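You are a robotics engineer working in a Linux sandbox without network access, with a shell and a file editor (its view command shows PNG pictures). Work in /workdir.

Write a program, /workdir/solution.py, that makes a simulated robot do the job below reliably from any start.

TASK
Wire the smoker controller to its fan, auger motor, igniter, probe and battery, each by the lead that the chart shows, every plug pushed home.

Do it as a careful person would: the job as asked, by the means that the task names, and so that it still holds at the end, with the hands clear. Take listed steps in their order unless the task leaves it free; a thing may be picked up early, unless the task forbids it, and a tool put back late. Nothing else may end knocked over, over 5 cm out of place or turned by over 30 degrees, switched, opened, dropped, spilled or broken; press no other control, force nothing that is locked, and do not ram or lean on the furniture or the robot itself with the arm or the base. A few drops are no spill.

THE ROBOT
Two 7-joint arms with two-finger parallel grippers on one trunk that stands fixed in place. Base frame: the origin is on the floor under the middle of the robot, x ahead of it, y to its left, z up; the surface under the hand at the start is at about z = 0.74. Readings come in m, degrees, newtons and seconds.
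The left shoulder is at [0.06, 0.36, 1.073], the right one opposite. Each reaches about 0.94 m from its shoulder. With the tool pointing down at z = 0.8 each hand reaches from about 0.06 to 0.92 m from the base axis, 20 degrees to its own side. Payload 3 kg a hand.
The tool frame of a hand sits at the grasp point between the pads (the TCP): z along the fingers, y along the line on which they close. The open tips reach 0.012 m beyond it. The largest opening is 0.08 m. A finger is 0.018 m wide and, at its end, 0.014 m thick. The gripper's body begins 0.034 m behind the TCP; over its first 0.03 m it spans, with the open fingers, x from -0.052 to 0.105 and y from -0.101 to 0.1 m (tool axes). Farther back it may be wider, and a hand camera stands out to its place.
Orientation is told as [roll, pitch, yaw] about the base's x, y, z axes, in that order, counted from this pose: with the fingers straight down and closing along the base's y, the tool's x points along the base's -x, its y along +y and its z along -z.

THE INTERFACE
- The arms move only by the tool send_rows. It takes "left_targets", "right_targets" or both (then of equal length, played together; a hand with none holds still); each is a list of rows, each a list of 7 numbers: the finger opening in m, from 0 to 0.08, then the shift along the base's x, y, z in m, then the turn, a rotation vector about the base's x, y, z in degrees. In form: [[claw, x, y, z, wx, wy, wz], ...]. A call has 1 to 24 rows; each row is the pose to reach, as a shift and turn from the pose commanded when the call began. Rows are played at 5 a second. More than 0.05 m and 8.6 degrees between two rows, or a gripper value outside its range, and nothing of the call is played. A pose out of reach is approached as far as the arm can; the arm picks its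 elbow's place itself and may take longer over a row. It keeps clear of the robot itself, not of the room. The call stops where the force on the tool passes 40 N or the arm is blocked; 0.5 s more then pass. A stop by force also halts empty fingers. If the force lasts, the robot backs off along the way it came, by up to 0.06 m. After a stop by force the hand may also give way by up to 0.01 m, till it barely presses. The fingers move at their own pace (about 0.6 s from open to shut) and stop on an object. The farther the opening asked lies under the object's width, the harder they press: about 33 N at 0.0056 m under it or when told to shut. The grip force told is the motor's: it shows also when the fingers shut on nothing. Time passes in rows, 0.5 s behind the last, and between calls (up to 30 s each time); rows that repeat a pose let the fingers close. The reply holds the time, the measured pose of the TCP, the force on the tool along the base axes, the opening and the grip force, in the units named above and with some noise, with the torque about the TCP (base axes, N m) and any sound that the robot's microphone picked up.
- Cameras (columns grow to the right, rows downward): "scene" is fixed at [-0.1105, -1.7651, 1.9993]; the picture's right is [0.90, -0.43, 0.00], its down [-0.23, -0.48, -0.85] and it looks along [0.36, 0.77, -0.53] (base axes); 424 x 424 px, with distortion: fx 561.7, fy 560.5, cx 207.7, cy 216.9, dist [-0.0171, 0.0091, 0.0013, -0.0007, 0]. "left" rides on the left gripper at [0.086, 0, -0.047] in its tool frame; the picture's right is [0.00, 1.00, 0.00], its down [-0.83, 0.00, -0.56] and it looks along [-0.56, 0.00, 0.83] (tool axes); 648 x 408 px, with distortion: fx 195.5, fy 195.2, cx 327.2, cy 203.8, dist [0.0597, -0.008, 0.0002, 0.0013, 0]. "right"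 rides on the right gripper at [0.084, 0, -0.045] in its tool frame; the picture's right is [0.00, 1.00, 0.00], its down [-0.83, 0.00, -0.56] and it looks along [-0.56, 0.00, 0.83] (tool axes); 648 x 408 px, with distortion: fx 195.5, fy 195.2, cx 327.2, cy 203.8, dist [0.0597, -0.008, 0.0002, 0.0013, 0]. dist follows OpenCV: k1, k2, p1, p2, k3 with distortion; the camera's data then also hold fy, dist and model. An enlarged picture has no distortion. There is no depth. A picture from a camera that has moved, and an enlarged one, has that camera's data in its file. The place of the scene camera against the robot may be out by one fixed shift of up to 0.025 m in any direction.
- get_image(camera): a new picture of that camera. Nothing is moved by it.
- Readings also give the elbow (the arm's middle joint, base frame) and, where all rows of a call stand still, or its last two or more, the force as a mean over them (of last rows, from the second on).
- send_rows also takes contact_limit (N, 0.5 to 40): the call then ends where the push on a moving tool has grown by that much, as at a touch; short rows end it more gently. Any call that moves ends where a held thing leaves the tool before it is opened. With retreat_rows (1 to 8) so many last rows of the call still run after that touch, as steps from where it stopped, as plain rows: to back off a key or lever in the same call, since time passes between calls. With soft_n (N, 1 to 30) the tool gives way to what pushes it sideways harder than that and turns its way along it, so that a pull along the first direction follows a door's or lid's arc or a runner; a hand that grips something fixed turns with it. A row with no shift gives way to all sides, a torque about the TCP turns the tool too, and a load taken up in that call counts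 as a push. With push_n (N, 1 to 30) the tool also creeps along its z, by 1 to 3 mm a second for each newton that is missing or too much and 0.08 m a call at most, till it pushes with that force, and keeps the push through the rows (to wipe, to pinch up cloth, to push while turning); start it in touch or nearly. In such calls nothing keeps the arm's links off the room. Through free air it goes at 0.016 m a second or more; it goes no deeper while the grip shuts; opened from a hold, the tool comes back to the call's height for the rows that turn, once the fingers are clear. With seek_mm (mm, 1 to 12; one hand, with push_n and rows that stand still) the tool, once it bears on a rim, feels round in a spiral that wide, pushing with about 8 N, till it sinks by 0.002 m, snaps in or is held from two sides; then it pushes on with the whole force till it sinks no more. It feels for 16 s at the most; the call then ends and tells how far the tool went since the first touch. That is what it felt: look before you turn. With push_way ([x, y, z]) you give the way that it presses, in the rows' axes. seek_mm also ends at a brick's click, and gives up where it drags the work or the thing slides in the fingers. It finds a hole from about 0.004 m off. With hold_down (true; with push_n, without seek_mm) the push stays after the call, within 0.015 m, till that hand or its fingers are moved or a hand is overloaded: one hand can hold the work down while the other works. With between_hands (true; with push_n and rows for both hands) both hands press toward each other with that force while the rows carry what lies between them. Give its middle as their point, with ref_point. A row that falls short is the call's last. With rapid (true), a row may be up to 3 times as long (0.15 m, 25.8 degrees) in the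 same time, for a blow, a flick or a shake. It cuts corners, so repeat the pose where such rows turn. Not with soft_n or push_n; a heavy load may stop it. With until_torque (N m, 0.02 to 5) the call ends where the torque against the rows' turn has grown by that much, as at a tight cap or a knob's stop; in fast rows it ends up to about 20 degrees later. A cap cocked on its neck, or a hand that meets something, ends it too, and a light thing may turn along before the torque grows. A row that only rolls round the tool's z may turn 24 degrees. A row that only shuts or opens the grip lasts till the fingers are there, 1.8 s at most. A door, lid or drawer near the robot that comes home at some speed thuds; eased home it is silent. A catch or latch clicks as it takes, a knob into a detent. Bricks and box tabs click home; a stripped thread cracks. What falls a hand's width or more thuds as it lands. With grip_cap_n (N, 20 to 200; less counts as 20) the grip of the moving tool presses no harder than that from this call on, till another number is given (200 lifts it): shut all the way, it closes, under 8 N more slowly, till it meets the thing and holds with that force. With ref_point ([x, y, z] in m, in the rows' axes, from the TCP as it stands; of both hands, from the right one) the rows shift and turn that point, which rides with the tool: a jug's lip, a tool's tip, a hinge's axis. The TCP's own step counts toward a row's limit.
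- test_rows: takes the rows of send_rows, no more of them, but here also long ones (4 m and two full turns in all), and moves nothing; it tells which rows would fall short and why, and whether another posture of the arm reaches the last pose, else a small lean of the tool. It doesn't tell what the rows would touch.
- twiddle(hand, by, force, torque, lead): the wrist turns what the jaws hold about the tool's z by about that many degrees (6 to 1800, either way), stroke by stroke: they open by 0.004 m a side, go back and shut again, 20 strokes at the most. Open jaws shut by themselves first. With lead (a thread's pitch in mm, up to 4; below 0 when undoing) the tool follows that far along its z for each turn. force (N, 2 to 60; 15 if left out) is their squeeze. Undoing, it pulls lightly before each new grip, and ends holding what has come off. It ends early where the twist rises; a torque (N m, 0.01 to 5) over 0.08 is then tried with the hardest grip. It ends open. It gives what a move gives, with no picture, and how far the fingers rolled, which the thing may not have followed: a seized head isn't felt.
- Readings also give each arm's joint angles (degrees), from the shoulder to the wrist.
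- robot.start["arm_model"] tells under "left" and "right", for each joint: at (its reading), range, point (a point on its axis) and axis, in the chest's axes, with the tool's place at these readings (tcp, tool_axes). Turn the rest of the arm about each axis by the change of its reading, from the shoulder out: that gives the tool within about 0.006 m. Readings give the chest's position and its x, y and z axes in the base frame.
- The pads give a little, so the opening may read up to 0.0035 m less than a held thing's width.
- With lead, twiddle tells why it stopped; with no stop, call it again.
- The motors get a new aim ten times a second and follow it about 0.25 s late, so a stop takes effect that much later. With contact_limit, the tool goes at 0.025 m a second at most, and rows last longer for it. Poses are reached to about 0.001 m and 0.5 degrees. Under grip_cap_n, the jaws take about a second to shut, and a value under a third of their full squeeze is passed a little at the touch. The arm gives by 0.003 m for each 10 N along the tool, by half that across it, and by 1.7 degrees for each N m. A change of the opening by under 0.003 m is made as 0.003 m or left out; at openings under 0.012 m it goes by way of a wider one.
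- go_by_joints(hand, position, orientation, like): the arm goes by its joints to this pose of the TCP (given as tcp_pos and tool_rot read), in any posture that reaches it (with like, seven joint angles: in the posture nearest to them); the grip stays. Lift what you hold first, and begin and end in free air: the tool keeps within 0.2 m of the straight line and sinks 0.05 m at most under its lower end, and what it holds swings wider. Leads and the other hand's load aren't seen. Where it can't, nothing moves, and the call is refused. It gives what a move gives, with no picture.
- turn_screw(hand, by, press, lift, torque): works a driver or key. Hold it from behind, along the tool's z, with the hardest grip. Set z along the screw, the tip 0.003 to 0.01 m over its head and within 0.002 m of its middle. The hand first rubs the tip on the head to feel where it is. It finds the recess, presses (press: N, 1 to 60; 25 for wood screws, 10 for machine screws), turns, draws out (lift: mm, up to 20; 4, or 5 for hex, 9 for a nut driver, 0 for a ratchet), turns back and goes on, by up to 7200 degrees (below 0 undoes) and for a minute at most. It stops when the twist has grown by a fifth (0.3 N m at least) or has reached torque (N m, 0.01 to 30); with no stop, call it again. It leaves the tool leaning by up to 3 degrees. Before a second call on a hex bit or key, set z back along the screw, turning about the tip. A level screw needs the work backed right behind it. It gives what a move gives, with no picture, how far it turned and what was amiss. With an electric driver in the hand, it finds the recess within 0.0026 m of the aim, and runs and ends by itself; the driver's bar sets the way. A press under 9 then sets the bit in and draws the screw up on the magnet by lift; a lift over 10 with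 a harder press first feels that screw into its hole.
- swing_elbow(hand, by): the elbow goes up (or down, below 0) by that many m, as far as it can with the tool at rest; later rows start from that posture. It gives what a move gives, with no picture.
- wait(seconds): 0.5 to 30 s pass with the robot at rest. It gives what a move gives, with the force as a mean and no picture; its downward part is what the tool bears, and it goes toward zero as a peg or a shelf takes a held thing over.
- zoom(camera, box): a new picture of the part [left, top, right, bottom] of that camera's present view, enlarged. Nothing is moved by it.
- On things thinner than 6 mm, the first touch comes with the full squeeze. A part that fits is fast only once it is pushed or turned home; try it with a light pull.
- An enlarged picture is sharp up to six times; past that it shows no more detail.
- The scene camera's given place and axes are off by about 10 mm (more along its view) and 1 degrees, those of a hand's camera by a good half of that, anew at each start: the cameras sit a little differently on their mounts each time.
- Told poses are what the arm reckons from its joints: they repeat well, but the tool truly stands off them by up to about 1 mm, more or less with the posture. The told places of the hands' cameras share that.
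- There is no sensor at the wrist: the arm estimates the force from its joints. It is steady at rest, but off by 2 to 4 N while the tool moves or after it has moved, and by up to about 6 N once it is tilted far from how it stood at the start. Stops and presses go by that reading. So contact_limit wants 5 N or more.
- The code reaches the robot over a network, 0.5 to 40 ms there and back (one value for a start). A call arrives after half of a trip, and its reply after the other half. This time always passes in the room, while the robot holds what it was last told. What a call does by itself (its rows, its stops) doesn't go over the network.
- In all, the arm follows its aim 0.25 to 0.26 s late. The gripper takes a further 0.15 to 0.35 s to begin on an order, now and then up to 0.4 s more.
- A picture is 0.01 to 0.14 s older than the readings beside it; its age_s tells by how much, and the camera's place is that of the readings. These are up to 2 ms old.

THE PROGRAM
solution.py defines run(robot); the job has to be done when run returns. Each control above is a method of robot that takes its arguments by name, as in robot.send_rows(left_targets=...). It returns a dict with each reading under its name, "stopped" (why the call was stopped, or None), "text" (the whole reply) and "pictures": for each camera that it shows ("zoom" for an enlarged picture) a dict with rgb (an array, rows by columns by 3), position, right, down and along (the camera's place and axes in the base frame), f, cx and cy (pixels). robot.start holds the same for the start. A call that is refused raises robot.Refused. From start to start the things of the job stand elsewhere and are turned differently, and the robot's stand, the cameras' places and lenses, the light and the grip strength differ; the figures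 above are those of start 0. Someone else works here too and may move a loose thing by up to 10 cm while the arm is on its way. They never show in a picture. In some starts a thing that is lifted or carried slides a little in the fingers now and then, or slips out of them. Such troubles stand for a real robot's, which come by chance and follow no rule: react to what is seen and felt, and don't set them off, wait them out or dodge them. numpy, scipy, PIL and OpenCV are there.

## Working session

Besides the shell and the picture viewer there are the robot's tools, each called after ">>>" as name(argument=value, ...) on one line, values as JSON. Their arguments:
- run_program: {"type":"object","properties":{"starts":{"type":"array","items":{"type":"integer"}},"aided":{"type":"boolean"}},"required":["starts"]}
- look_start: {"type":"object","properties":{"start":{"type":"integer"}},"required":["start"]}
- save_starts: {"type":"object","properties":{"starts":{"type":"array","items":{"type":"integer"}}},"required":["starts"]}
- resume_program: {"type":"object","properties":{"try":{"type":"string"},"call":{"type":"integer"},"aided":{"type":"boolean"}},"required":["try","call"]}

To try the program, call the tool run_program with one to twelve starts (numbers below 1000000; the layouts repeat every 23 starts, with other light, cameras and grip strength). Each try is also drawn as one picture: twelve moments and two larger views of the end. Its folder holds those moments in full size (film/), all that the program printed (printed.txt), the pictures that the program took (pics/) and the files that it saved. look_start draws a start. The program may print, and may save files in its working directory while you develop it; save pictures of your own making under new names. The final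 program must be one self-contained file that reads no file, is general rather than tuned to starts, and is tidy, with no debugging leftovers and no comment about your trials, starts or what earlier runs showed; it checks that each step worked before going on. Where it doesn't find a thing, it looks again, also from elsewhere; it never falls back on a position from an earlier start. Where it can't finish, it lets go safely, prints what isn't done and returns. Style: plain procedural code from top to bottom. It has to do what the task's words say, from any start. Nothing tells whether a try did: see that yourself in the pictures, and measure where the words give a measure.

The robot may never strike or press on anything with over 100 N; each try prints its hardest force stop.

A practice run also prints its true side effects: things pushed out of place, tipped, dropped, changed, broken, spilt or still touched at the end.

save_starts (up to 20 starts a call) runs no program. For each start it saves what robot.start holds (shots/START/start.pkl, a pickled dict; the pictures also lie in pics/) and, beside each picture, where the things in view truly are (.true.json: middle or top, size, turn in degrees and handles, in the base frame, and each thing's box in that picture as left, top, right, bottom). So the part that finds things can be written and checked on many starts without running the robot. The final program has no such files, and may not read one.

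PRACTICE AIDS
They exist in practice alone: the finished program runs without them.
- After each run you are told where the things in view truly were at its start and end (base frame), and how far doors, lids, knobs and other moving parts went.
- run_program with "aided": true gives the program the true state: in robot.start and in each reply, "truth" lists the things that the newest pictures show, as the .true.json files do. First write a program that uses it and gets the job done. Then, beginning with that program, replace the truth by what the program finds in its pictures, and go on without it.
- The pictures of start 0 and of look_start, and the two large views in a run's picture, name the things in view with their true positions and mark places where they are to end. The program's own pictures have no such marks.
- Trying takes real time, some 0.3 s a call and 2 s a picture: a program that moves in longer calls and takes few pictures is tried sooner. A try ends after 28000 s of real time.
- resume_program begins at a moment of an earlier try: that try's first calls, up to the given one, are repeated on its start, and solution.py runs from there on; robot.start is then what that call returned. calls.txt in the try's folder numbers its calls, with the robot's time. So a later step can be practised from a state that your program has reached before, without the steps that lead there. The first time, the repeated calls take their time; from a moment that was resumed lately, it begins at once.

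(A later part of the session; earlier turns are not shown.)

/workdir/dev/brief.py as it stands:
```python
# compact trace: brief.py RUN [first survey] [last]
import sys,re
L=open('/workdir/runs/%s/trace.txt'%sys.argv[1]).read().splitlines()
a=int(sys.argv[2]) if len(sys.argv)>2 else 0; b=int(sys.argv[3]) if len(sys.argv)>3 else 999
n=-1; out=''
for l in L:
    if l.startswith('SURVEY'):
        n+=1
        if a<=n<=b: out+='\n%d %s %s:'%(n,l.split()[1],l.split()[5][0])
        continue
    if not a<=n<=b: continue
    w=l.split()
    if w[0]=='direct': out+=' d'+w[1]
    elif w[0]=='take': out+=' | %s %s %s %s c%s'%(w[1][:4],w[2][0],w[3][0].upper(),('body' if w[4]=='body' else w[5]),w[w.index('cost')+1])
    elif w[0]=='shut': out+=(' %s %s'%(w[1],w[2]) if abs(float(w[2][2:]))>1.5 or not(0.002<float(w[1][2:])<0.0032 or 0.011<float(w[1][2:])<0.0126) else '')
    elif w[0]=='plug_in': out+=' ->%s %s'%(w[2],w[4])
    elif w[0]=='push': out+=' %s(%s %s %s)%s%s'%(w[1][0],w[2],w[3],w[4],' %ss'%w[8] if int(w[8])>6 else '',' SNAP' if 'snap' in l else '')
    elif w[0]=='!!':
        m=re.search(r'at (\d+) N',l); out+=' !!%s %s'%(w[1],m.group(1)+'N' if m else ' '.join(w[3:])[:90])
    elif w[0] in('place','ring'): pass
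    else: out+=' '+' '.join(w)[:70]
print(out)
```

>>> run_program(starts=[0,4,13,16,17,6,8,10,12,15])

```text
start 0: the program ran to its end; ended at 734 s after 408 calls; force stops 0; side effects: none; picture: runs/016_start0/film.png
truly, at the start (base frame, m): orange lead middle [0.634, -0.281, 0.745]; orange plug middle [0.575, -0.388, 0.746], turned 162.0 degrees; orange plug middle [0.616, -0.395, 0.746], turned 156.0 degrees; red lead middle [0.538, 0.132, 0.743]; red plug middle [0.575, 0.245, 0.746], turned -29.0 degrees; red plug middle [0.615, 0.226, 0.747], turned -45.0 degrees; purple lead middle [0.686, -0.377, 0.744]; purple plug middle [0.69, -0.493, 0.746], turned 11.0 degrees; purple plug middle [0.733, -0.491, 0.746], turned 14.0 degrees; green lead middle [0.632, 0.239, 0.742]; green plug middle [0.667, 0.354, 0.746], turned 14.0 degrees; green plug middle [0.706, 0.334, 0.746], turned 57.0 degrees; white lead middle [0.747, -0.172, 0.742]; white plug middle [0.714, -0.057, 0.746], turned 59.0 degrees; white plug middle [0.757, -0.053, 0.746], turned 26.0 degrees
truly, at the end (base frame, m): orange lead middle [0.683, 0.165, 0.764]; orange plug middle [0.777, 0.034, 0.786], turned -92.0 degrees; orange plug middle [0.777, 0.295, 0.786], turned -92.0 degrees; red lead middle [0.669, 0.082, 0.771]; red plug middle [0.776, -0.008, 0.787], turned -77.0 degrees; red plug middle [0.777, 0.165, 0.786], turned -97.0 degrees; purple lead middle [0.666, -0.165, 0.762]; purple plug middle [0.777, -0.24, 0.786], turned -88.0 degrees; purple plug middle [0.777, -0.092, 0.786], turned -115.0 degrees; green lead middle [0.685, -0.186, 0.769]; green plug middle [0.777, -0.05, 0.786], turned -91.0 degrees; green plug middle [0.777, -0.325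, 0.786], turned 90.0 degrees; white lead middle [0.689, -0.278, 0.77]; white plug middle [0.777, -0.134, 0.786], turned -91.0 degrees; white plug middle [0.777, -0.422, 0.786], turned -104.0 degrees; wiring chart middle [1.07, -0.134, 0.873], turned -86.0 degrees
All five leads are plugged in at both ends.

start 4: the program ran to its end; ended at 483 s after 489 calls; force stops 0; side effects: none; picture: runs/016_start4/film.png
truly, at the start (base frame, m): orange lead middle [0.618, -0.073, 0.742]; orange plug middle [0.592, -0.19, 0.746], turned 53.0 degrees; orange plug middle [0.636, -0.191, 0.746], turned 173.0 degrees; red lead middle [0.67, 0.194, 0.742]; red plug middle [0.609, 0.298, 0.746], turned 177.0 degrees; red plug middle [0.651, 0.313, 0.746], turned 79.0 degrees; purple lead middle [0.653, -0.234, 0.742]; purple plug middle [0.621, -0.353, 0.746], turned 34.0 degrees; purple plug middle [0.664, -0.345, 0.746], turned -175.0 degrees; green lead middle [0.72, 0.309, 0.742]; green plug middle [0.652, 0.408, 0.746], turned 76.0 degrees; green plug middle [0.693, 0.425, 0.746], turned 44.0 degrees; white lead middle [0.754, -0.018, 0.742]; white plug middle [0.709, 0.085, 0.746], turned 107.0 degrees; white plug middle [0.749, 0.105, 0.746], turned 91.0 degrees
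truly, at the end (base frame, m): orange lead middle [0.591, 0.421, 0.746]; orange plug middle [0.556, 0.306, 0.747], turned 1.0 degrees; orange plug middle [0.617, 0.303, 0.747], turned 168.0 degrees; red lead middle [0.708, -0.407, 0.743]; red plug middle [0.69, -0.291, 0.747], turned 147.0 degrees; red plug middle [0.733, -0.289, 0.747], turned 15.0 degrees; purple lead middle [0.653, -0.234, 0.742]; purple plug middle [0.621, -0.353, 0.746], turned 34.0 degrees; purple plug middle [0.664, -0.345, 0.746], turned -175.0 degrees; green lead middle [0.676, 0.516, 0.743]; green plug middle [0.58, 0.595, 0.747], turned 173.0 degrees; green plug middle [0.622, 0.619, 0.747], turned 173.0 degrees; white lead middle [0.754, -0.018, 0.742]; white plug middle [0.709, 0.084, 0.746], turned 40.0 degrees; white plug middle [0.749, 0.105, 0.746], turned 91.0 degrees
Not done: FAN, AUGER, IGNITER, PROBE, POWER (the FAN lead could not be plugged in).

start 13: the program ran to its end; ended at 918 s after 499 calls; force stops 1, the hardest at 40 N; side effects: none; picture: runs/016_start13/film.png
truly, at the start (base frame, m): orange lead middle [0.616, -0.054, 0.742]; orange plug middle [0.554, -0.131, 0.746], turned 64.0 degrees; orange plug middle [0.597, -0.14, 0.746], turned 163.0 degrees; red lead middle [0.617, 0.136, 0.742]; red plug middle [0.628, 0.256, 0.746], turned 137.0 degrees; red plug middle [0.67, 0.244, 0.746], turned 52.0 degrees; purple lead middle [0.641, -0.181, 0.743]; purple plug middle [0.651, -0.303, 0.746], turned -174.0 degrees; purple plug middle [0.692, -0.287, 0.746], turned -164.0 degrees; green lead middle [0.743, 0.258, 0.742]; green plug middle [0.701, 0.37, 0.746], turned 64.0 degrees; green plug middle [0.744, 0.378, 0.746], turned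 30.0 degrees; white lead middle [0.66, -0.095, 0.744]; white plug middle [0.628, 0.021, 0.747], turned -71.0 degrees; white plug middle [0.668, 0.003, 0.747], turned 173.0 degrees
truly, at the end (base frame, m): orange lead middle [0.691, 0.268, 0.757]; orange plug middle [0.777, 0.134, 0.786], turned 90.0 degrees; orange plug middle [0.777, 0.395, 0.786], turned 150.0 degrees; red lead middle [0.668, 0.177, 0.764]; red plug middle [0.777, 0.265, 0.786], turned -94.0 degrees; red plug middle [0.777, 0.092, 0.786], turned -88.0 degrees; purple lead middle [0.672, -0.042, 0.76]; purple plug middle [0.777, -0.14, 0.786], turned -92.0 degrees; purple plug middle [0.777, 0.008, 0.786], turned -91.0 degrees; green lead middle [0.686, -0.088, 0.765]; green plug middle [0.777, 0.05, 0.786], turned -85.0 degrees; green plug middle [0.777, -0.225, 0.786], turned -85.0 degrees; white lead middle [0.694, -0.183, 0.767]; white plug middle [0.777, -0.034, 0.786], turned 39.0 degrees; white plug middle [0.777, -0.322, 0.786], turned 89.0 degrees; wiring chart middle [1.072, -0.029, 0.873], turned -96.0 degrees
All five leads are plugged in at both ends.

start 16: the program ran to its end; ended at 623 s after 353 calls; force stops 0; side effects: none; picture: runs/016_start16/film.png
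truly, at the start (base frame, m): orange lead middle [0.683, -0.079, 0.744]; orange plug middle [0.602, -0.161, 0.746], turned 150.0 degrees; orange plug middle [0.638, -0.195, 0.747], turned 162.0 degrees; red lead middle [0.668, 0.212, 0.742]; red plug middle [0.627, 0.325, 0.746], turned 168.0 degrees; red plug middle [0.671, 0.332, 0.746], turned 24.0 degrees; purple lead middle [0.693, -0.266, 0.744]; purple plug middle [0.677, -0.382, 0.746], turned 179.0 degrees; purple plug middle [0.719, -0.384, 0.746], turned -176.0 degrees; green lead middle [0.695, 0.343, 0.742]; green plug middle [0.686, 0.465, 0.746], turned 11.0 degrees; green plug middle [0.724, 0.443, 0.746], turned -20.0 degrees; white lead middle [0.664, -0.106, 0.747]; white plug middle [0.634, 0.01, 0.746], turned 14.0 degrees; white plug middle [0.694, 0.003, 0.746], turned -21.0 degrees
truly, at the end (base frame, m): orange lead middle [0.683, 0.263, 0.764]; orange plug middle [0.777, 0.134, 0.786], turned 120.0 degrees; orange plug middle [0.777, 0.395, 0.786], turned 88.0 degrees; red lead middle [0.668, 0.177, 0.764]; red plug middle [0.777, 0.265, 0.786], turned -93.0 degrees; red plug middle [0.777, 0.092, 0.786], turned 57.0 degrees; purple lead middle [0.666, -0.065, 0.762]; purple plug middle [0.777, -0.14, 0.786], turned -84.0 degrees; purple plug middle [0.777, 0.008, 0.786], turned 90.0 degrees; green lead middle [0.687, -0.092, 0.769]; green plug middle [0.776, 0.05, 0.786], turned -89.0 degrees; green plug middle [0.777, -0.225, 0.786], turned 119.0 degrees; white lead middle [0.69, -0.178, 0.774]; white plug middle [0.777, -0.322, 0.786], turned 97.0 degrees; white plug middle [0.776, -0.034, 0.787], turned 81.0 degrees
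All five leads are plugged in at both ends.

start 17: the program ran to its end; ended at 1455 s after 869 calls; force stops 1, the hardest at 40 N; side effects: none; picture: runs/016_start17/film.png
truly, at the start (base frame, m): orange lead middle [0.637, -0.005, 0.743]; orange plug middle [0.585, -0.118, 0.746], turned 160.0 degrees; orange plug middle [0.688, -0.126, 0.747], turned -75.0 degrees; red lead middle [0.623, 0.371, 0.742]; red plug middle [0.612, 0.49, 0.746], turned 162.0 degrees; red plug middle [0.656, 0.486, 0.746], turned 22.0 degrees; purple lead middle [0.703, -0.092, 0.744]; purple plug middle [0.7, -0.215, 0.746], turned 47.0 degrees; purple plug middle [0.734, -0.189, 0.746], turned -147.0 degrees; green lead middle [0.751, 0.423, 0.742]; green plug middle [0.706, 0.528, 0.746], turned 47.0 degrees; green plug middle [0.747, 0.545, 0.746], turned 36.0 degrees; white lead middle [0.673, 0.005, 0.743]; white plug middle [0.649, 0.118, 0.747], turned -135.0 degrees; white plug middle [0.696, 0.126, 0.746], turned 7.0 degrees
truly, at the end (base frame, m): orange lead middle [0.684, 0.366, 0.76]; orange plug middle [0.776, 0.235, 0.786], turned -65.0 degrees; orange plug middle [0.777, 0.495, 0.786], turned 101.0 degrees; red lead middle [0.67, 0.28, 0.76]; red plug middle [0.777, 0.365, 0.786], turned 94.0 degrees; red plug middle [0.777, 0.192, 0.786], turned -86.0 degrees; purple lead middle [0.672, 0.054, 0.763]; purple plug middle [0.777, -0.04, 0.786], turned -84.0 degrees; purple plug middle [0.777, 0.108, 0.786], turned -91.0 degrees; green lead middle [0.622, -0.172, 0.744]; green plug middle [0.611, -0.035, 0.747], turned 10.0 degrees; green plug middle [0.677, -0.089, 0.747], turned 177.0 degrees; white lead middle [0.72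, -0.288, 0.746]; white plug middle [0.6, -0.276, 0.746], turned 73.0 degrees; white plug middle [0.623, -0.213, 0.747], turned 61.0 degrees
Not done: PROBE, POWER (the PROBE lead could not be plugged in).

start 6: the program ran to its end; ended at 1093 s after 720 calls; force stops 0; side effects: none; picture: runs/016_start6/film.png
truly, at the start (base frame, m): orange lead middle [0.579, -0.037, 0.742]; orange plug middle [0.578, -0.157, 0.746], turned 87.0 degrees; orange plug middle [0.621, -0.149, 0.746], turned -177.0 degrees; red lead middle [0.555, 0.254, 0.742]; red plug middle [0.578, 0.372, 0.746], turned -9.0 degrees; red plug middle [0.619, 0.356, 0.746], turned -5.0 degrees; purple lead middle [0.699, -0.179, 0.742]; purple plug middle [0.695, -0.299, 0.746], turned 85.0 degrees; purple plug middle [0.738, -0.292, 0.746], turned -179.0 degrees; green lead middle [0.679, 0.403, 0.742]; green plug middle [0.622, 0.509, 0.746], turned 71.0 degrees; green plug middle [0.664, 0.522, 0.746], turned 38.0 degrees; white lead middle [0.676, 0.111, 0.742]; white plug middle [0.652, 0.228, 0.746], turned 54.0 degrees; white plug middle [0.696, 0.229, 0.746], turned 21.0 degrees
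truly, at the end (base frame, m): orange lead middle [0.682, 0.364, 0.763]; orange plug middle [0.776, 0.234, 0.785], turned -113.0 degrees; orange plug middle [0.777, 0.495, 0.786], turned -99.0 degrees; red lead middle [0.668, 0.277, 0.764]; red plug middle [0.777, 0.365, 0.786], turned -93.0 degrees; red plug middle [0.777, 0.192, 0.786], turned -95.0 degrees; purple lead middle [0.665, 0.031, 0.764]; purple plug middle [0.777, -0.04, 0.786], turned -93.0 degrees; purple plug middle [0.776, 0.107, 0.786], turned 109.0 degrees; green lead middle [0.64, -0.183, 0.757]; green plug middle [0.619, -0.079, 0.747], turned -24.0 degrees; green plug middle [0.777, -0.125, 0.786], turned -90.0 degrees; white lead middle [0.624, -0.334, 0.748]; white plug middle [0.631, -0.21, 0.747], turned -17.0 degrees; white plug middle [0.665, -0.241, 0.747], turned 8.0 degrees; wiring chart middle [1.07, 0.063, 0.873], turned -96.0 degrees
Not done: PROBE, POWER (the PROBE lead could not be plugged in).

start 8: the program ran to its end; ended at 1082 s after 683 calls; force stops 0; side effects: none; picture: runs/016_start8/film.png
truly, at the start (base frame, m): orange lead middle [0.643, -0.114, 0.742]; orange plug middle [0.577, -0.214, 0.746], turned 45.0 degrees; orange plug middle [0.618, -0.231, 0.746], turned 149.0 degrees; red lead middle [0.66, 0.111, 0.742]; red plug middle [0.632, 0.224, 0.746], turned -179.0 degrees; red plug middle [0.675, 0.231, 0.746], turned 25.0 degrees; purple lead middle [0.657, -0.259, 0.742]; purple plug middle [0.625, -0.374, 0.746], turned 62.0 degrees; purple plug middle [0.669, -0.378, 0.746], turned 166.0 degrees; green lead middle [0.729, 0.285, 0.742]; green plug middle [0.677, 0.393, 0.746], turned 68.0 degrees; green plug middle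 [0.719, 0.404, 0.746], turned 35.0 degrees; white lead middle [0.737, -0.086, 0.742]; white plug middle [0.692, 0.025, 0.746], turned 78.0 degrees; white plug middle [0.736, 0.033, 0.746], turned 76.0 degrees
truly, at the end (base frame, m): orange lead middle [0.683, 0.215, 0.763]; orange plug middle [0.777, 0.084, 0.786], turned -70.0 degrees; orange plug middle [0.777, 0.345, 0.786], turned 76.0 degrees; red lead middle [0.626, 0.001, 0.753]; red plug middle [0.53, 0.114, 0.747], turned -153.0 degrees; red plug middle [0.777, 0.042, 0.786], turned 90.0 degrees; purple lead middle [0.657, -0.259, 0.742]; purple plug middle [0.625, -0.374, 0.746], turned 37.0 degrees; purple plug middle [0.669, -0.378, 0.746], turned 166.0 degrees; green lead middle [0.685, 0.463, 0.743]; green plug middle [0.603, 0.551, 0.747], turned -157.0 degrees; green plug middle [0.635, 0.57, 0.747], turned 93.0 degrees; white lead middle [0.62, -0.487, 0.743]; white plug middle [0.586, -0.371, 0.747], turned 174.0 degrees; white plug middle [0.64, -0.369, 0.747], turned 121.0 degrees; wiring chart middle [1.082, 0.049, 0.873], turned -90.0 degrees
Not done: AUGER, IGNITER, PROBE, POWER (the AUGER lead could not be plugged in).

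start 10: the program ran to its end; ended at 752 s after 418 calls; force stops 0; side effects: none; picture: runs/016_start10/film.png
truly, at the start (base frame, m): orange lead middle [0.536, -0.008, 0.741]; orange plug middle [0.57, -0.123, 0.746], turned -153.0 degrees; orange plug middle [0.609, -0.103, 0.746], turned -153.0 degrees; red lead middle [0.583, 0.343, 0.742]; red plug middle [0.619, 0.458, 0.746], turned 139.0 degrees; red plug middle [0.658, 0.437, 0.746], turned 0.0 degrees; purple lead middle [0.632, -0.175, 0.742]; purple plug middle [0.571, -0.281, 0.746], turned 25.0 degrees; purple plug middle [0.613, -0.291, 0.746], turned 161.0 degrees; green lead middle [0.745, 0.381, 0.742]; green plug middle [0.717, 0.497, 0.746], turned 57.0 degrees; green plug middle [0.761, 0.5, 0.746], turned 23.0 degrees; white lead middle [0.65, -0.013, 0.742]; white plug middle [0.671, 0.105, 0.746], turned 30.0 degrees; white plug middle [0.712, 0.089, 0.746], turned 52.0 degrees
truly, at the end (base frame, m): orange lead middle [0.682, 0.315, 0.763]; orange plug middle [0.777, 0.184, 0.786], turned 94.0 degrees; orange plug middle [0.777, 0.445, 0.785], turned 108.0 degrees; red lead middle [0.668, 0.227, 0.764]; red plug middle [0.777, 0.315, 0.786], turned -98.0 degrees; red plug middle [0.777, 0.142, 0.786], turned -80.0 degrees; purple lead middle [0.666, -0.009, 0.761]; purple plug middle [0.776, -0.09, 0.785], turned -102.0 degrees; purple plug middle [0.777, 0.058, 0.786], turned -75.0 degrees; green lead middle [0.685, -0.036, 0.768]; green plug middle [0.776, 0.1, 0.785], turned -74.0 degrees; green plug middle [0.777, -0.175, 0.786], turned 89.0 degrees; white lead middle [0.688, -0.128, 0.769]; white plug middle [0.775, 0.016, 0.786], turned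 -84.0 degrees; white plug middle [0.777, -0.272, 0.786], turned 88.0 degrees; wiring chart middle [1.04, 0.053, 0.873], turned -93.0 degrees
All five leads are plugged in at both ends.

start 12: the program ran to its end; ended at 817 s after 556 calls; force stops 0; side effects: rig red lead is still touched; picture: runs/016_start12/film.png
truly, at the start (base frame, m): orange lead middle [0.613, -0.026, 0.742]; orange plug middle [0.6, -0.145, 0.746], turned 90.0 degrees; orange plug middle [0.644, -0.142, 0.746], turned 178.0 degrees; red lead middle [0.603, 0.144, 0.742]; red plug middle [0.628, 0.261, 0.746], turned 145.0 degrees; red plug middle [0.669, 0.244, 0.746], turned 4.0 degrees; purple lead middle [0.739, -0.209, 0.742]; purple plug middle [0.672, -0.303, 0.746], turned 3.0 degrees; purple plug middle [0.709, -0.328, 0.746], turned 141.0 degrees; green lead middle [0.681, 0.322, 0.742]; green plug middle [0.605, 0.414, 0.746], turned 79.0 degrees; green plug middle [0.643, 0.436, 0.746], turned 63.0 degrees; white lead middle [0.754, -0.051, 0.743]; white plug middle [0.706, 0.046, 0.746], turned -151.0 degrees; white plug middle [0.743, 0.071, 0.746], turned -150.0 degrees
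truly, at the end (base frame, m): orange lead middle [0.683, 0.262, 0.761]; orange plug middle [0.777, 0.134, 0.786], turned -114.0 degrees; orange plug middle [0.777, 0.395, 0.786], turned -113.0 degrees; red lead middle [0.683, 0.394, 0.857]; red plug middle [0.714, 0.373, 0.774], turned 72.0 degrees; red plug middle [0.665, 0.347, 0.753], turned 72.0 degrees; purple lead middle [0.671, -0.125, 0.745]; purple plug middle [0.594, 0.045, 0.747], turned -162.0 degrees; purple plug middle [0.634, -0.312, 0.747], turned -20.0 degrees; green lead middle [0.693, -0.154, 0.743]; green plug middle [0.696, -0.033, 0.747], turned 107.0 degrees; green plug middle [0.746, -0.046, 0.747], turned -62.0 degrees; white lead middle [0.754, -0.052, 0.742]; white plug middle [0.706, 0.046, 0.747], turned -150.0 degrees; white plug middle [0.743, 0.071, 0.747], turned -151.0 degrees; wiring chart middle [1.053, 0.102, 0.873], turned -84.0 degrees
Not done: AUGER, IGNITER, PROBE, POWER (the AUGER lead could not be plugged in).

start 15: the program ran to its end; ended at 595 s after 340 calls; force stops 0; side effects: none; picture: runs/016_start15/film.png
truly, at the start (base frame, m): orange lead middle [0.678, -0.188, 0.742]; orange plug middle [0.678, -0.309, 0.746], turned 21.0 degrees; orange plug middle [0.72, -0.299, 0.746], turned 169.0 degrees; red lead middle [0.575, 0.148, 0.744]; red plug middle [0.557, 0.27, 0.746], turned 11.0 degrees; red plug middle [0.591, 0.262, 0.747], turned -9.0 degrees; purple lead middle [0.626, -0.33, 0.742]; purple plug middle [0.662, -0.444, 0.746], turned 96.0 degrees; purple plug middle [0.701, -0.423, 0.746], turned -161.0 degrees; green lead middle [0.622, 0.231, 0.742]; green plug middle [0.663, 0.344, 0.746], turned -18.0 degrees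; green plug middle [0.7, 0.319, 0.746], turned 138.0 degrees; white lead middle [0.696, -0.039, 0.742]; white plug middle [0.652, 0.073, 0.746], turned 30.0 degrees; white plug middle [0.696, 0.08, 0.746], turned 44.0 degrees
truly, at the end (base frame, m): orange lead middle [0.682, 0.213, 0.764]; orange plug middle [0.777, 0.084, 0.786], turned -87.0 degrees; orange plug middle [0.776, 0.345, 0.785], turned 105.0 degrees; red lead middle [0.668, 0.127, 0.763]; red plug middle [0.777, 0.215, 0.785], turned -79.0 degrees; red plug middle [0.777, 0.042, 0.786], turned -86.0 degrees; purple lead middle [0.666, -0.115, 0.762]; purple plug middle [0.777, -0.19, 0.786], turned -91.0 degrees; purple plug middle [0.777, -0.042, 0.786], turned 135.0 degrees; green lead middle [0.685, -0.137, 0.769]; green plug middle [0.777, 0.0, 0.786], turned -91.0 degrees; green plug middle [0.777, -0.275, 0.786], turned 90.0 degrees; white lead middle [0.69, -0.227, 0.77]; white plug middle [0.777, -0.084, 0.786], turned 90.0 degrees; white plug middle [0.776, -0.372, 0.785], turned -82.0 degrees; wiring chart middle [1.062, -0.107, 0.873], turned -89.0 degrees
All five leads are plugged in at both ends.
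```

```bash
cd /workdir; cp -r src src_v3
python3 dev/brief.py 016_start4 0 8 | cut -c1-170; python3 dev/brief.py 016_start6 12 28 | cut -c1-210; python3 dev/brief.py 016_start8 3 16| cut -c1-210; python3 dev/brief.py 016_start12 4 20 | cut -c1-230;  python3 dev/brief.py 016_start17 14 34 | cut -c1-210
```

```text
0 #39 o: | make r R s=0.22 c0.97
1 #55 o: | make g L s=0.22 c1.77 w=0.0019 z=-0.1
2 #71 o: d10.79 | adva o L s=0.22 c0.38 !!#83 ['left hand out of reach, approached as far as the arm can: row 1 (row 1: joint 6, 7 at it move failed look_at_table {'left'
3 #89 o: d0.00 | wire o L body c0.00 !!#90 ['left hand out of reach, approached as far as the arm can: row 4 (row 4: joint 6, 7 at it move failed hover_over {'left': arra
4 #100 o: d0.60 | wire o L body c0.60 !!#101 ['left hand out of reach, approached as far as the arm can: row 1 (row 1: joint 5, 6 at it move failed hover_over {'left': ar
5 #111 o: d2.80 | adva o L s=0.22 c0.66 !!#112 ['left hand out of reach, approached as far as the arm can: row 2 (row 2: joint 5, 6, 7 at move failed hover_over {'left': 
6 #122 o: d1.20 | wire o L body c1.20 !!#123 ['left hand out of reach, approached as far as the arm can: row 1 (row 1: joint 5, 6 at it move failed hover_over {'left': ar
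7 #133 o: d3.40 | adva o L s=0.21 c0.51 !!#134 ['left hand out of reach, approached as far as the arm can: row 1 (row 1: joint 5, 6, 7 at move failed hover_over {'left': 
8 #144 o: d3.40 | adva o L s=0.19 c0.82 !!#145 ['left hand out of reach, approached as far as the arm can: row 4 (row 4: joint 6, 7 at it move failed hover_over {'left': 

12 #238 g: dinf | adva g L s=0.23 c1.70
13 #254 g: d0.02 | wire g R body c0.02 ->8 v102 s(2.9 1.6 1.7) SNAP
14 #271 g: d0.20 | wire g L body c0.20 !!#272 ['left hand out of reach, approached as far as the arm can: row 9 (row 9: joint 1, 7 at it move failed hover_over {'left': array([ 25., 118., 15., -20., -11., 0. !!
15 #280 g: d0.80 | wire g L body c0.80 !!#281 ['left hand out of reach, approached as far as the arm can: row 9 (row 9: joint 1, 7 at it move failed hover_over {'left': array([ 24., 119., 14., -20., -11., -0 !!
16 #289 g: d1.40 | wire g L body c1.40 !!#290 ['left hand out of reach, approached as far as the arm can: row 9 (row 9: joint 1, 7 at it move failed hover_over {'left': array([ 24., 119., 15., -20., -11., 0. !!
17 #298 g: d2.00 | wire g L body c2.00 !!#299 ['left hand out of reach, approached as far as the arm can: row 9 (row 9: joint 1, 7 at it move failed hover_over {'left': array([ 25., 120., 15., -20., -11., 0. !!
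18 #307 g: d2.60 | wire g L body c2.60 !!#308 ['left hand out of reach, approached as far as the arm can: row 9 (row 9: joint 1, 7 at it move failed hover_over {'left': array([ 24., 119., 16., -20., -12., -0 !!
19 #316 g: d3.20 | wire g L body c3.20 !!#317 ['left hand out of reach, approached as far as the arm can: row 9 (row 9: joint 1, 7 at it move failed hover_over {'left': array([ 24., 119., 15., -20., -12., 0. !!
20 #325 g: d3.80
21 #330 g: d3.80 UNPLUG 8 #330 w=0.0118 z=40.7 !!#335 ['heard: pop'] CHECK [0, 1, 3, 5, 6, 7] t545
22 #349 g: d1.21 | adva g R s=0.21 c1.81
23 #365 g: d0.00 | wire g R body c0.00 ->8 v149 s(0.1 1.6 1.5) SNAP
24 #382 g: d0.20 | wire g L body c0.20 !!#383 ['left hand out of reach, approached as far as the arm can: row 9 (row 9: joint 1, 7 at it move failed hover_over {'left': array([ 26., 120., 15., -20., -11., 1. !!
25 #391 g: d0.80 | wire g L body c0.80 !!#392 ['left hand out of reach, approached as far as the arm can: row 9 (row 9: joint 1, 7 at it move failed hover_over {'left': array([ 25., 120., 15., -20., -12., 0. !!
26 #400 g: d1.40 | wire g L body c1.40 !!#401 ['left hand out of reach, approached as far as the arm can: row 9 (row 9: joint 1, 7 at it move failed hover_over {'left': array([ 25., 121., 15., -19., -11., 0. !!
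27 #409 g: d2.00 | wire g L body c2.00 !!#410 ['left hand out of reach, approached as far as the arm can: row 9 (row 9: joint 1, 7 at it move failed hover_over {'left': array([ 25., 120., 16., -19., -12., 0. !!
28 #418 g: d2.60 | wire g L body c2.60 !!#419 ['left hand out of reach, approached as far as the arm can: row 9 (row 9: joint 1, 7 at it move failed hover_over {'left': array([ 26., 121., 15., -20., -11., 0. !!

3 #87 o: d0.00 | wire o L body c0.00 ->5 v46 s(4.5 -1.4 -0.2) SNAP
4 #104 o: d0.00 | wire o L body c0.00 ->0 v52 s(2.7 -1.5 -0.8) SNAP
5 #121 r: | make w R s=0.23 c0.97
6 #137 r: dinf | adva r R s=0.22 c0.46
7 #153 r: d0.21 | wire r R body c0.21 ->1 v68 s(1.8 1.7 0.8) SNAP
8 #170 r: dinf
9 #175 r: dinf UNPLUG 1 #175 w=0.0117 z=39.2 !!#180 ['heard: pop'] CHECK [0, 5] t305
10 #194 r: d1.41 | adva r R s=0.23 c0.38
11 #210 r: d1.40 | wire r R body c1.40 ->1 v91 s(2.0 1.8 0.7) SNAP
12 #227 r: dinf
13 #232 r: dinf UNPLUG 1 #232 w=0.0117 z=39.2 !!#237 ['heard: pop'] CHECK [0, 5] t395
14 #251 r: d1.40 | adva r R s=0.23 c0.39
15 #267 r: d1.41 | wire r R body c1.41 ->1 v114 s(2.2 1.9 0.8) SNAP
16 #284 r: dinf

4 #103 o: d0.00 | wire o L body c0.00 ->5 v51 s(2.7 0.7 0.2) SNAP
5 #120 o: d0.00 | wire o L body c0.00 ->0 v57 s(3.5 0.7 -0.4) SNAP
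6 #137 r: d7.95 | adva r R s=0.23 c0.43
7 #153 r: dinf | adva r R s=0.22 c0.37
8 #169 r: dinf | adva r R s=0.19 c0.65 !!#176 ['right hand out of reach, approached as far as the arm can: row 7 (row 7: the arm is stre move failed carry {'right': array([ -3., -10., 1., -1., 0., -0.])}
9 #185 r: dinf | adva r L s=0.06 c3.59 -> None
10 #194 r: dinf | adva r R s=0.23 c0.40 -> None
11 #203 r: dinf | adva r R s=0.22 c0.90
12 #219 r: | make p R s=0.05 c2.97 w=0.0035 z=2.2
13 #236 r: d6.98 | adva r L s=0.23 c0.75 -> None
14 #245 r: d6.93 | adva r L s=0.18 c1.18
15 #261 r: d2.29 | wire r L body c2.29 ->6 v108 s(4.4 0.5 0.0) 7s SNAP
16 #278 r: dinf
17 #283 r: dinf UNPLUG 6 #283 w=0.0117 z=38.8 !!#288 ['heard: pop'] CHECK [0, 5] t530
18 #302 r: d2.89 | adva r L s=0.19 c0.87
19 #318 r: dinf | adva r L s=0.07 c4.05 -> None
20 #327 r: dinf | adva r L s=0.06 c3.82 -> None

14 #269 p: d0.00 | wire p L body c0.00 ->7 v106 s(3.8 -0.6 -0.1) SNAP
15 #286 g: dinf | adva g L s=0.23 c1.57
16 #302 g: dinf | adva g R s=0.23 c1.55
17 #318 g: dinf | adva g R s=0.21 c1.65
18 #334 g: dinf | adva g R s=0.21 c1.60
19 #350 g: dinf | adva g R s=0.21 c2.03
20 #366 g: dinf | adva g R s=0.22 c1.99 w=0.0040 z=1.0
21 #382 g: dinf | adva g R s=0.20 c1.63
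22 #398 g: d0.29 | wire g R body c0.29 ->8 v147 s(3.9 0.9 1.5) SNAP
23 #415 g: dinf
24 #420 g: dinf UNPLUG 8 #420 w=0.0120 z=40.0 !!#425 ['heard: pop'] CHECK [0, 1, 3, 5, 6, 7] t772
25 #439 g: d1.29 | adva g R s=0.23 c1.28
26 #455 g: dinf | adva g R s=0.22 c1.73 w=0.0020 z=1.1
27 #471 g: dinf | adva g R s=0.20 c1.60 w=0.0020 z=1.2
28 #487 g: dinf | adva g R s=0.18 c2.09 w=0.0000 z=7.1 -> None
29 #498 g: dinf | adva g R s=0.18 c2.47
30 #514 g: d1.80 | wire g R body c1.80 w=0.0115 z=3.2 ->8 v190 s(0.3 0.8 0.5) r(-0.2 0.7 -1.4) r(6.2 0.7 4.1) SNAP move failed rise {'right': array([ 6., -2., 2., -0., 0., 0.])}
31 #533 g: dinf
32 #538 g: dinf UNPLUG 8 #538 w=0.0118 z=42.5 !!#543 ['heard: pop'] CHECK [0, 1, 3, 5, 6, 7] t973
33 #557 g: d3.19 | adva g R s=0.22 c1.31
34 #573 g: dinf | adva g R s=0.22 c1.29
```

```bash
cd /workdir; ls; wc -l src/*.py
```

```text
__pycache__
dev
pics
runs
shots
solution.py
src
src_v1
src_v2
src_v3
start0
tmp
  238 src/a_base.py
  149 src/b_panel.py
   95 src/c_chart.py
  182 src/d_table.py
  260 src/f_plan.py
  130 src/g_act.py
   96 src/h_insert.py
   84 src/z_run.py
 1234 total
```

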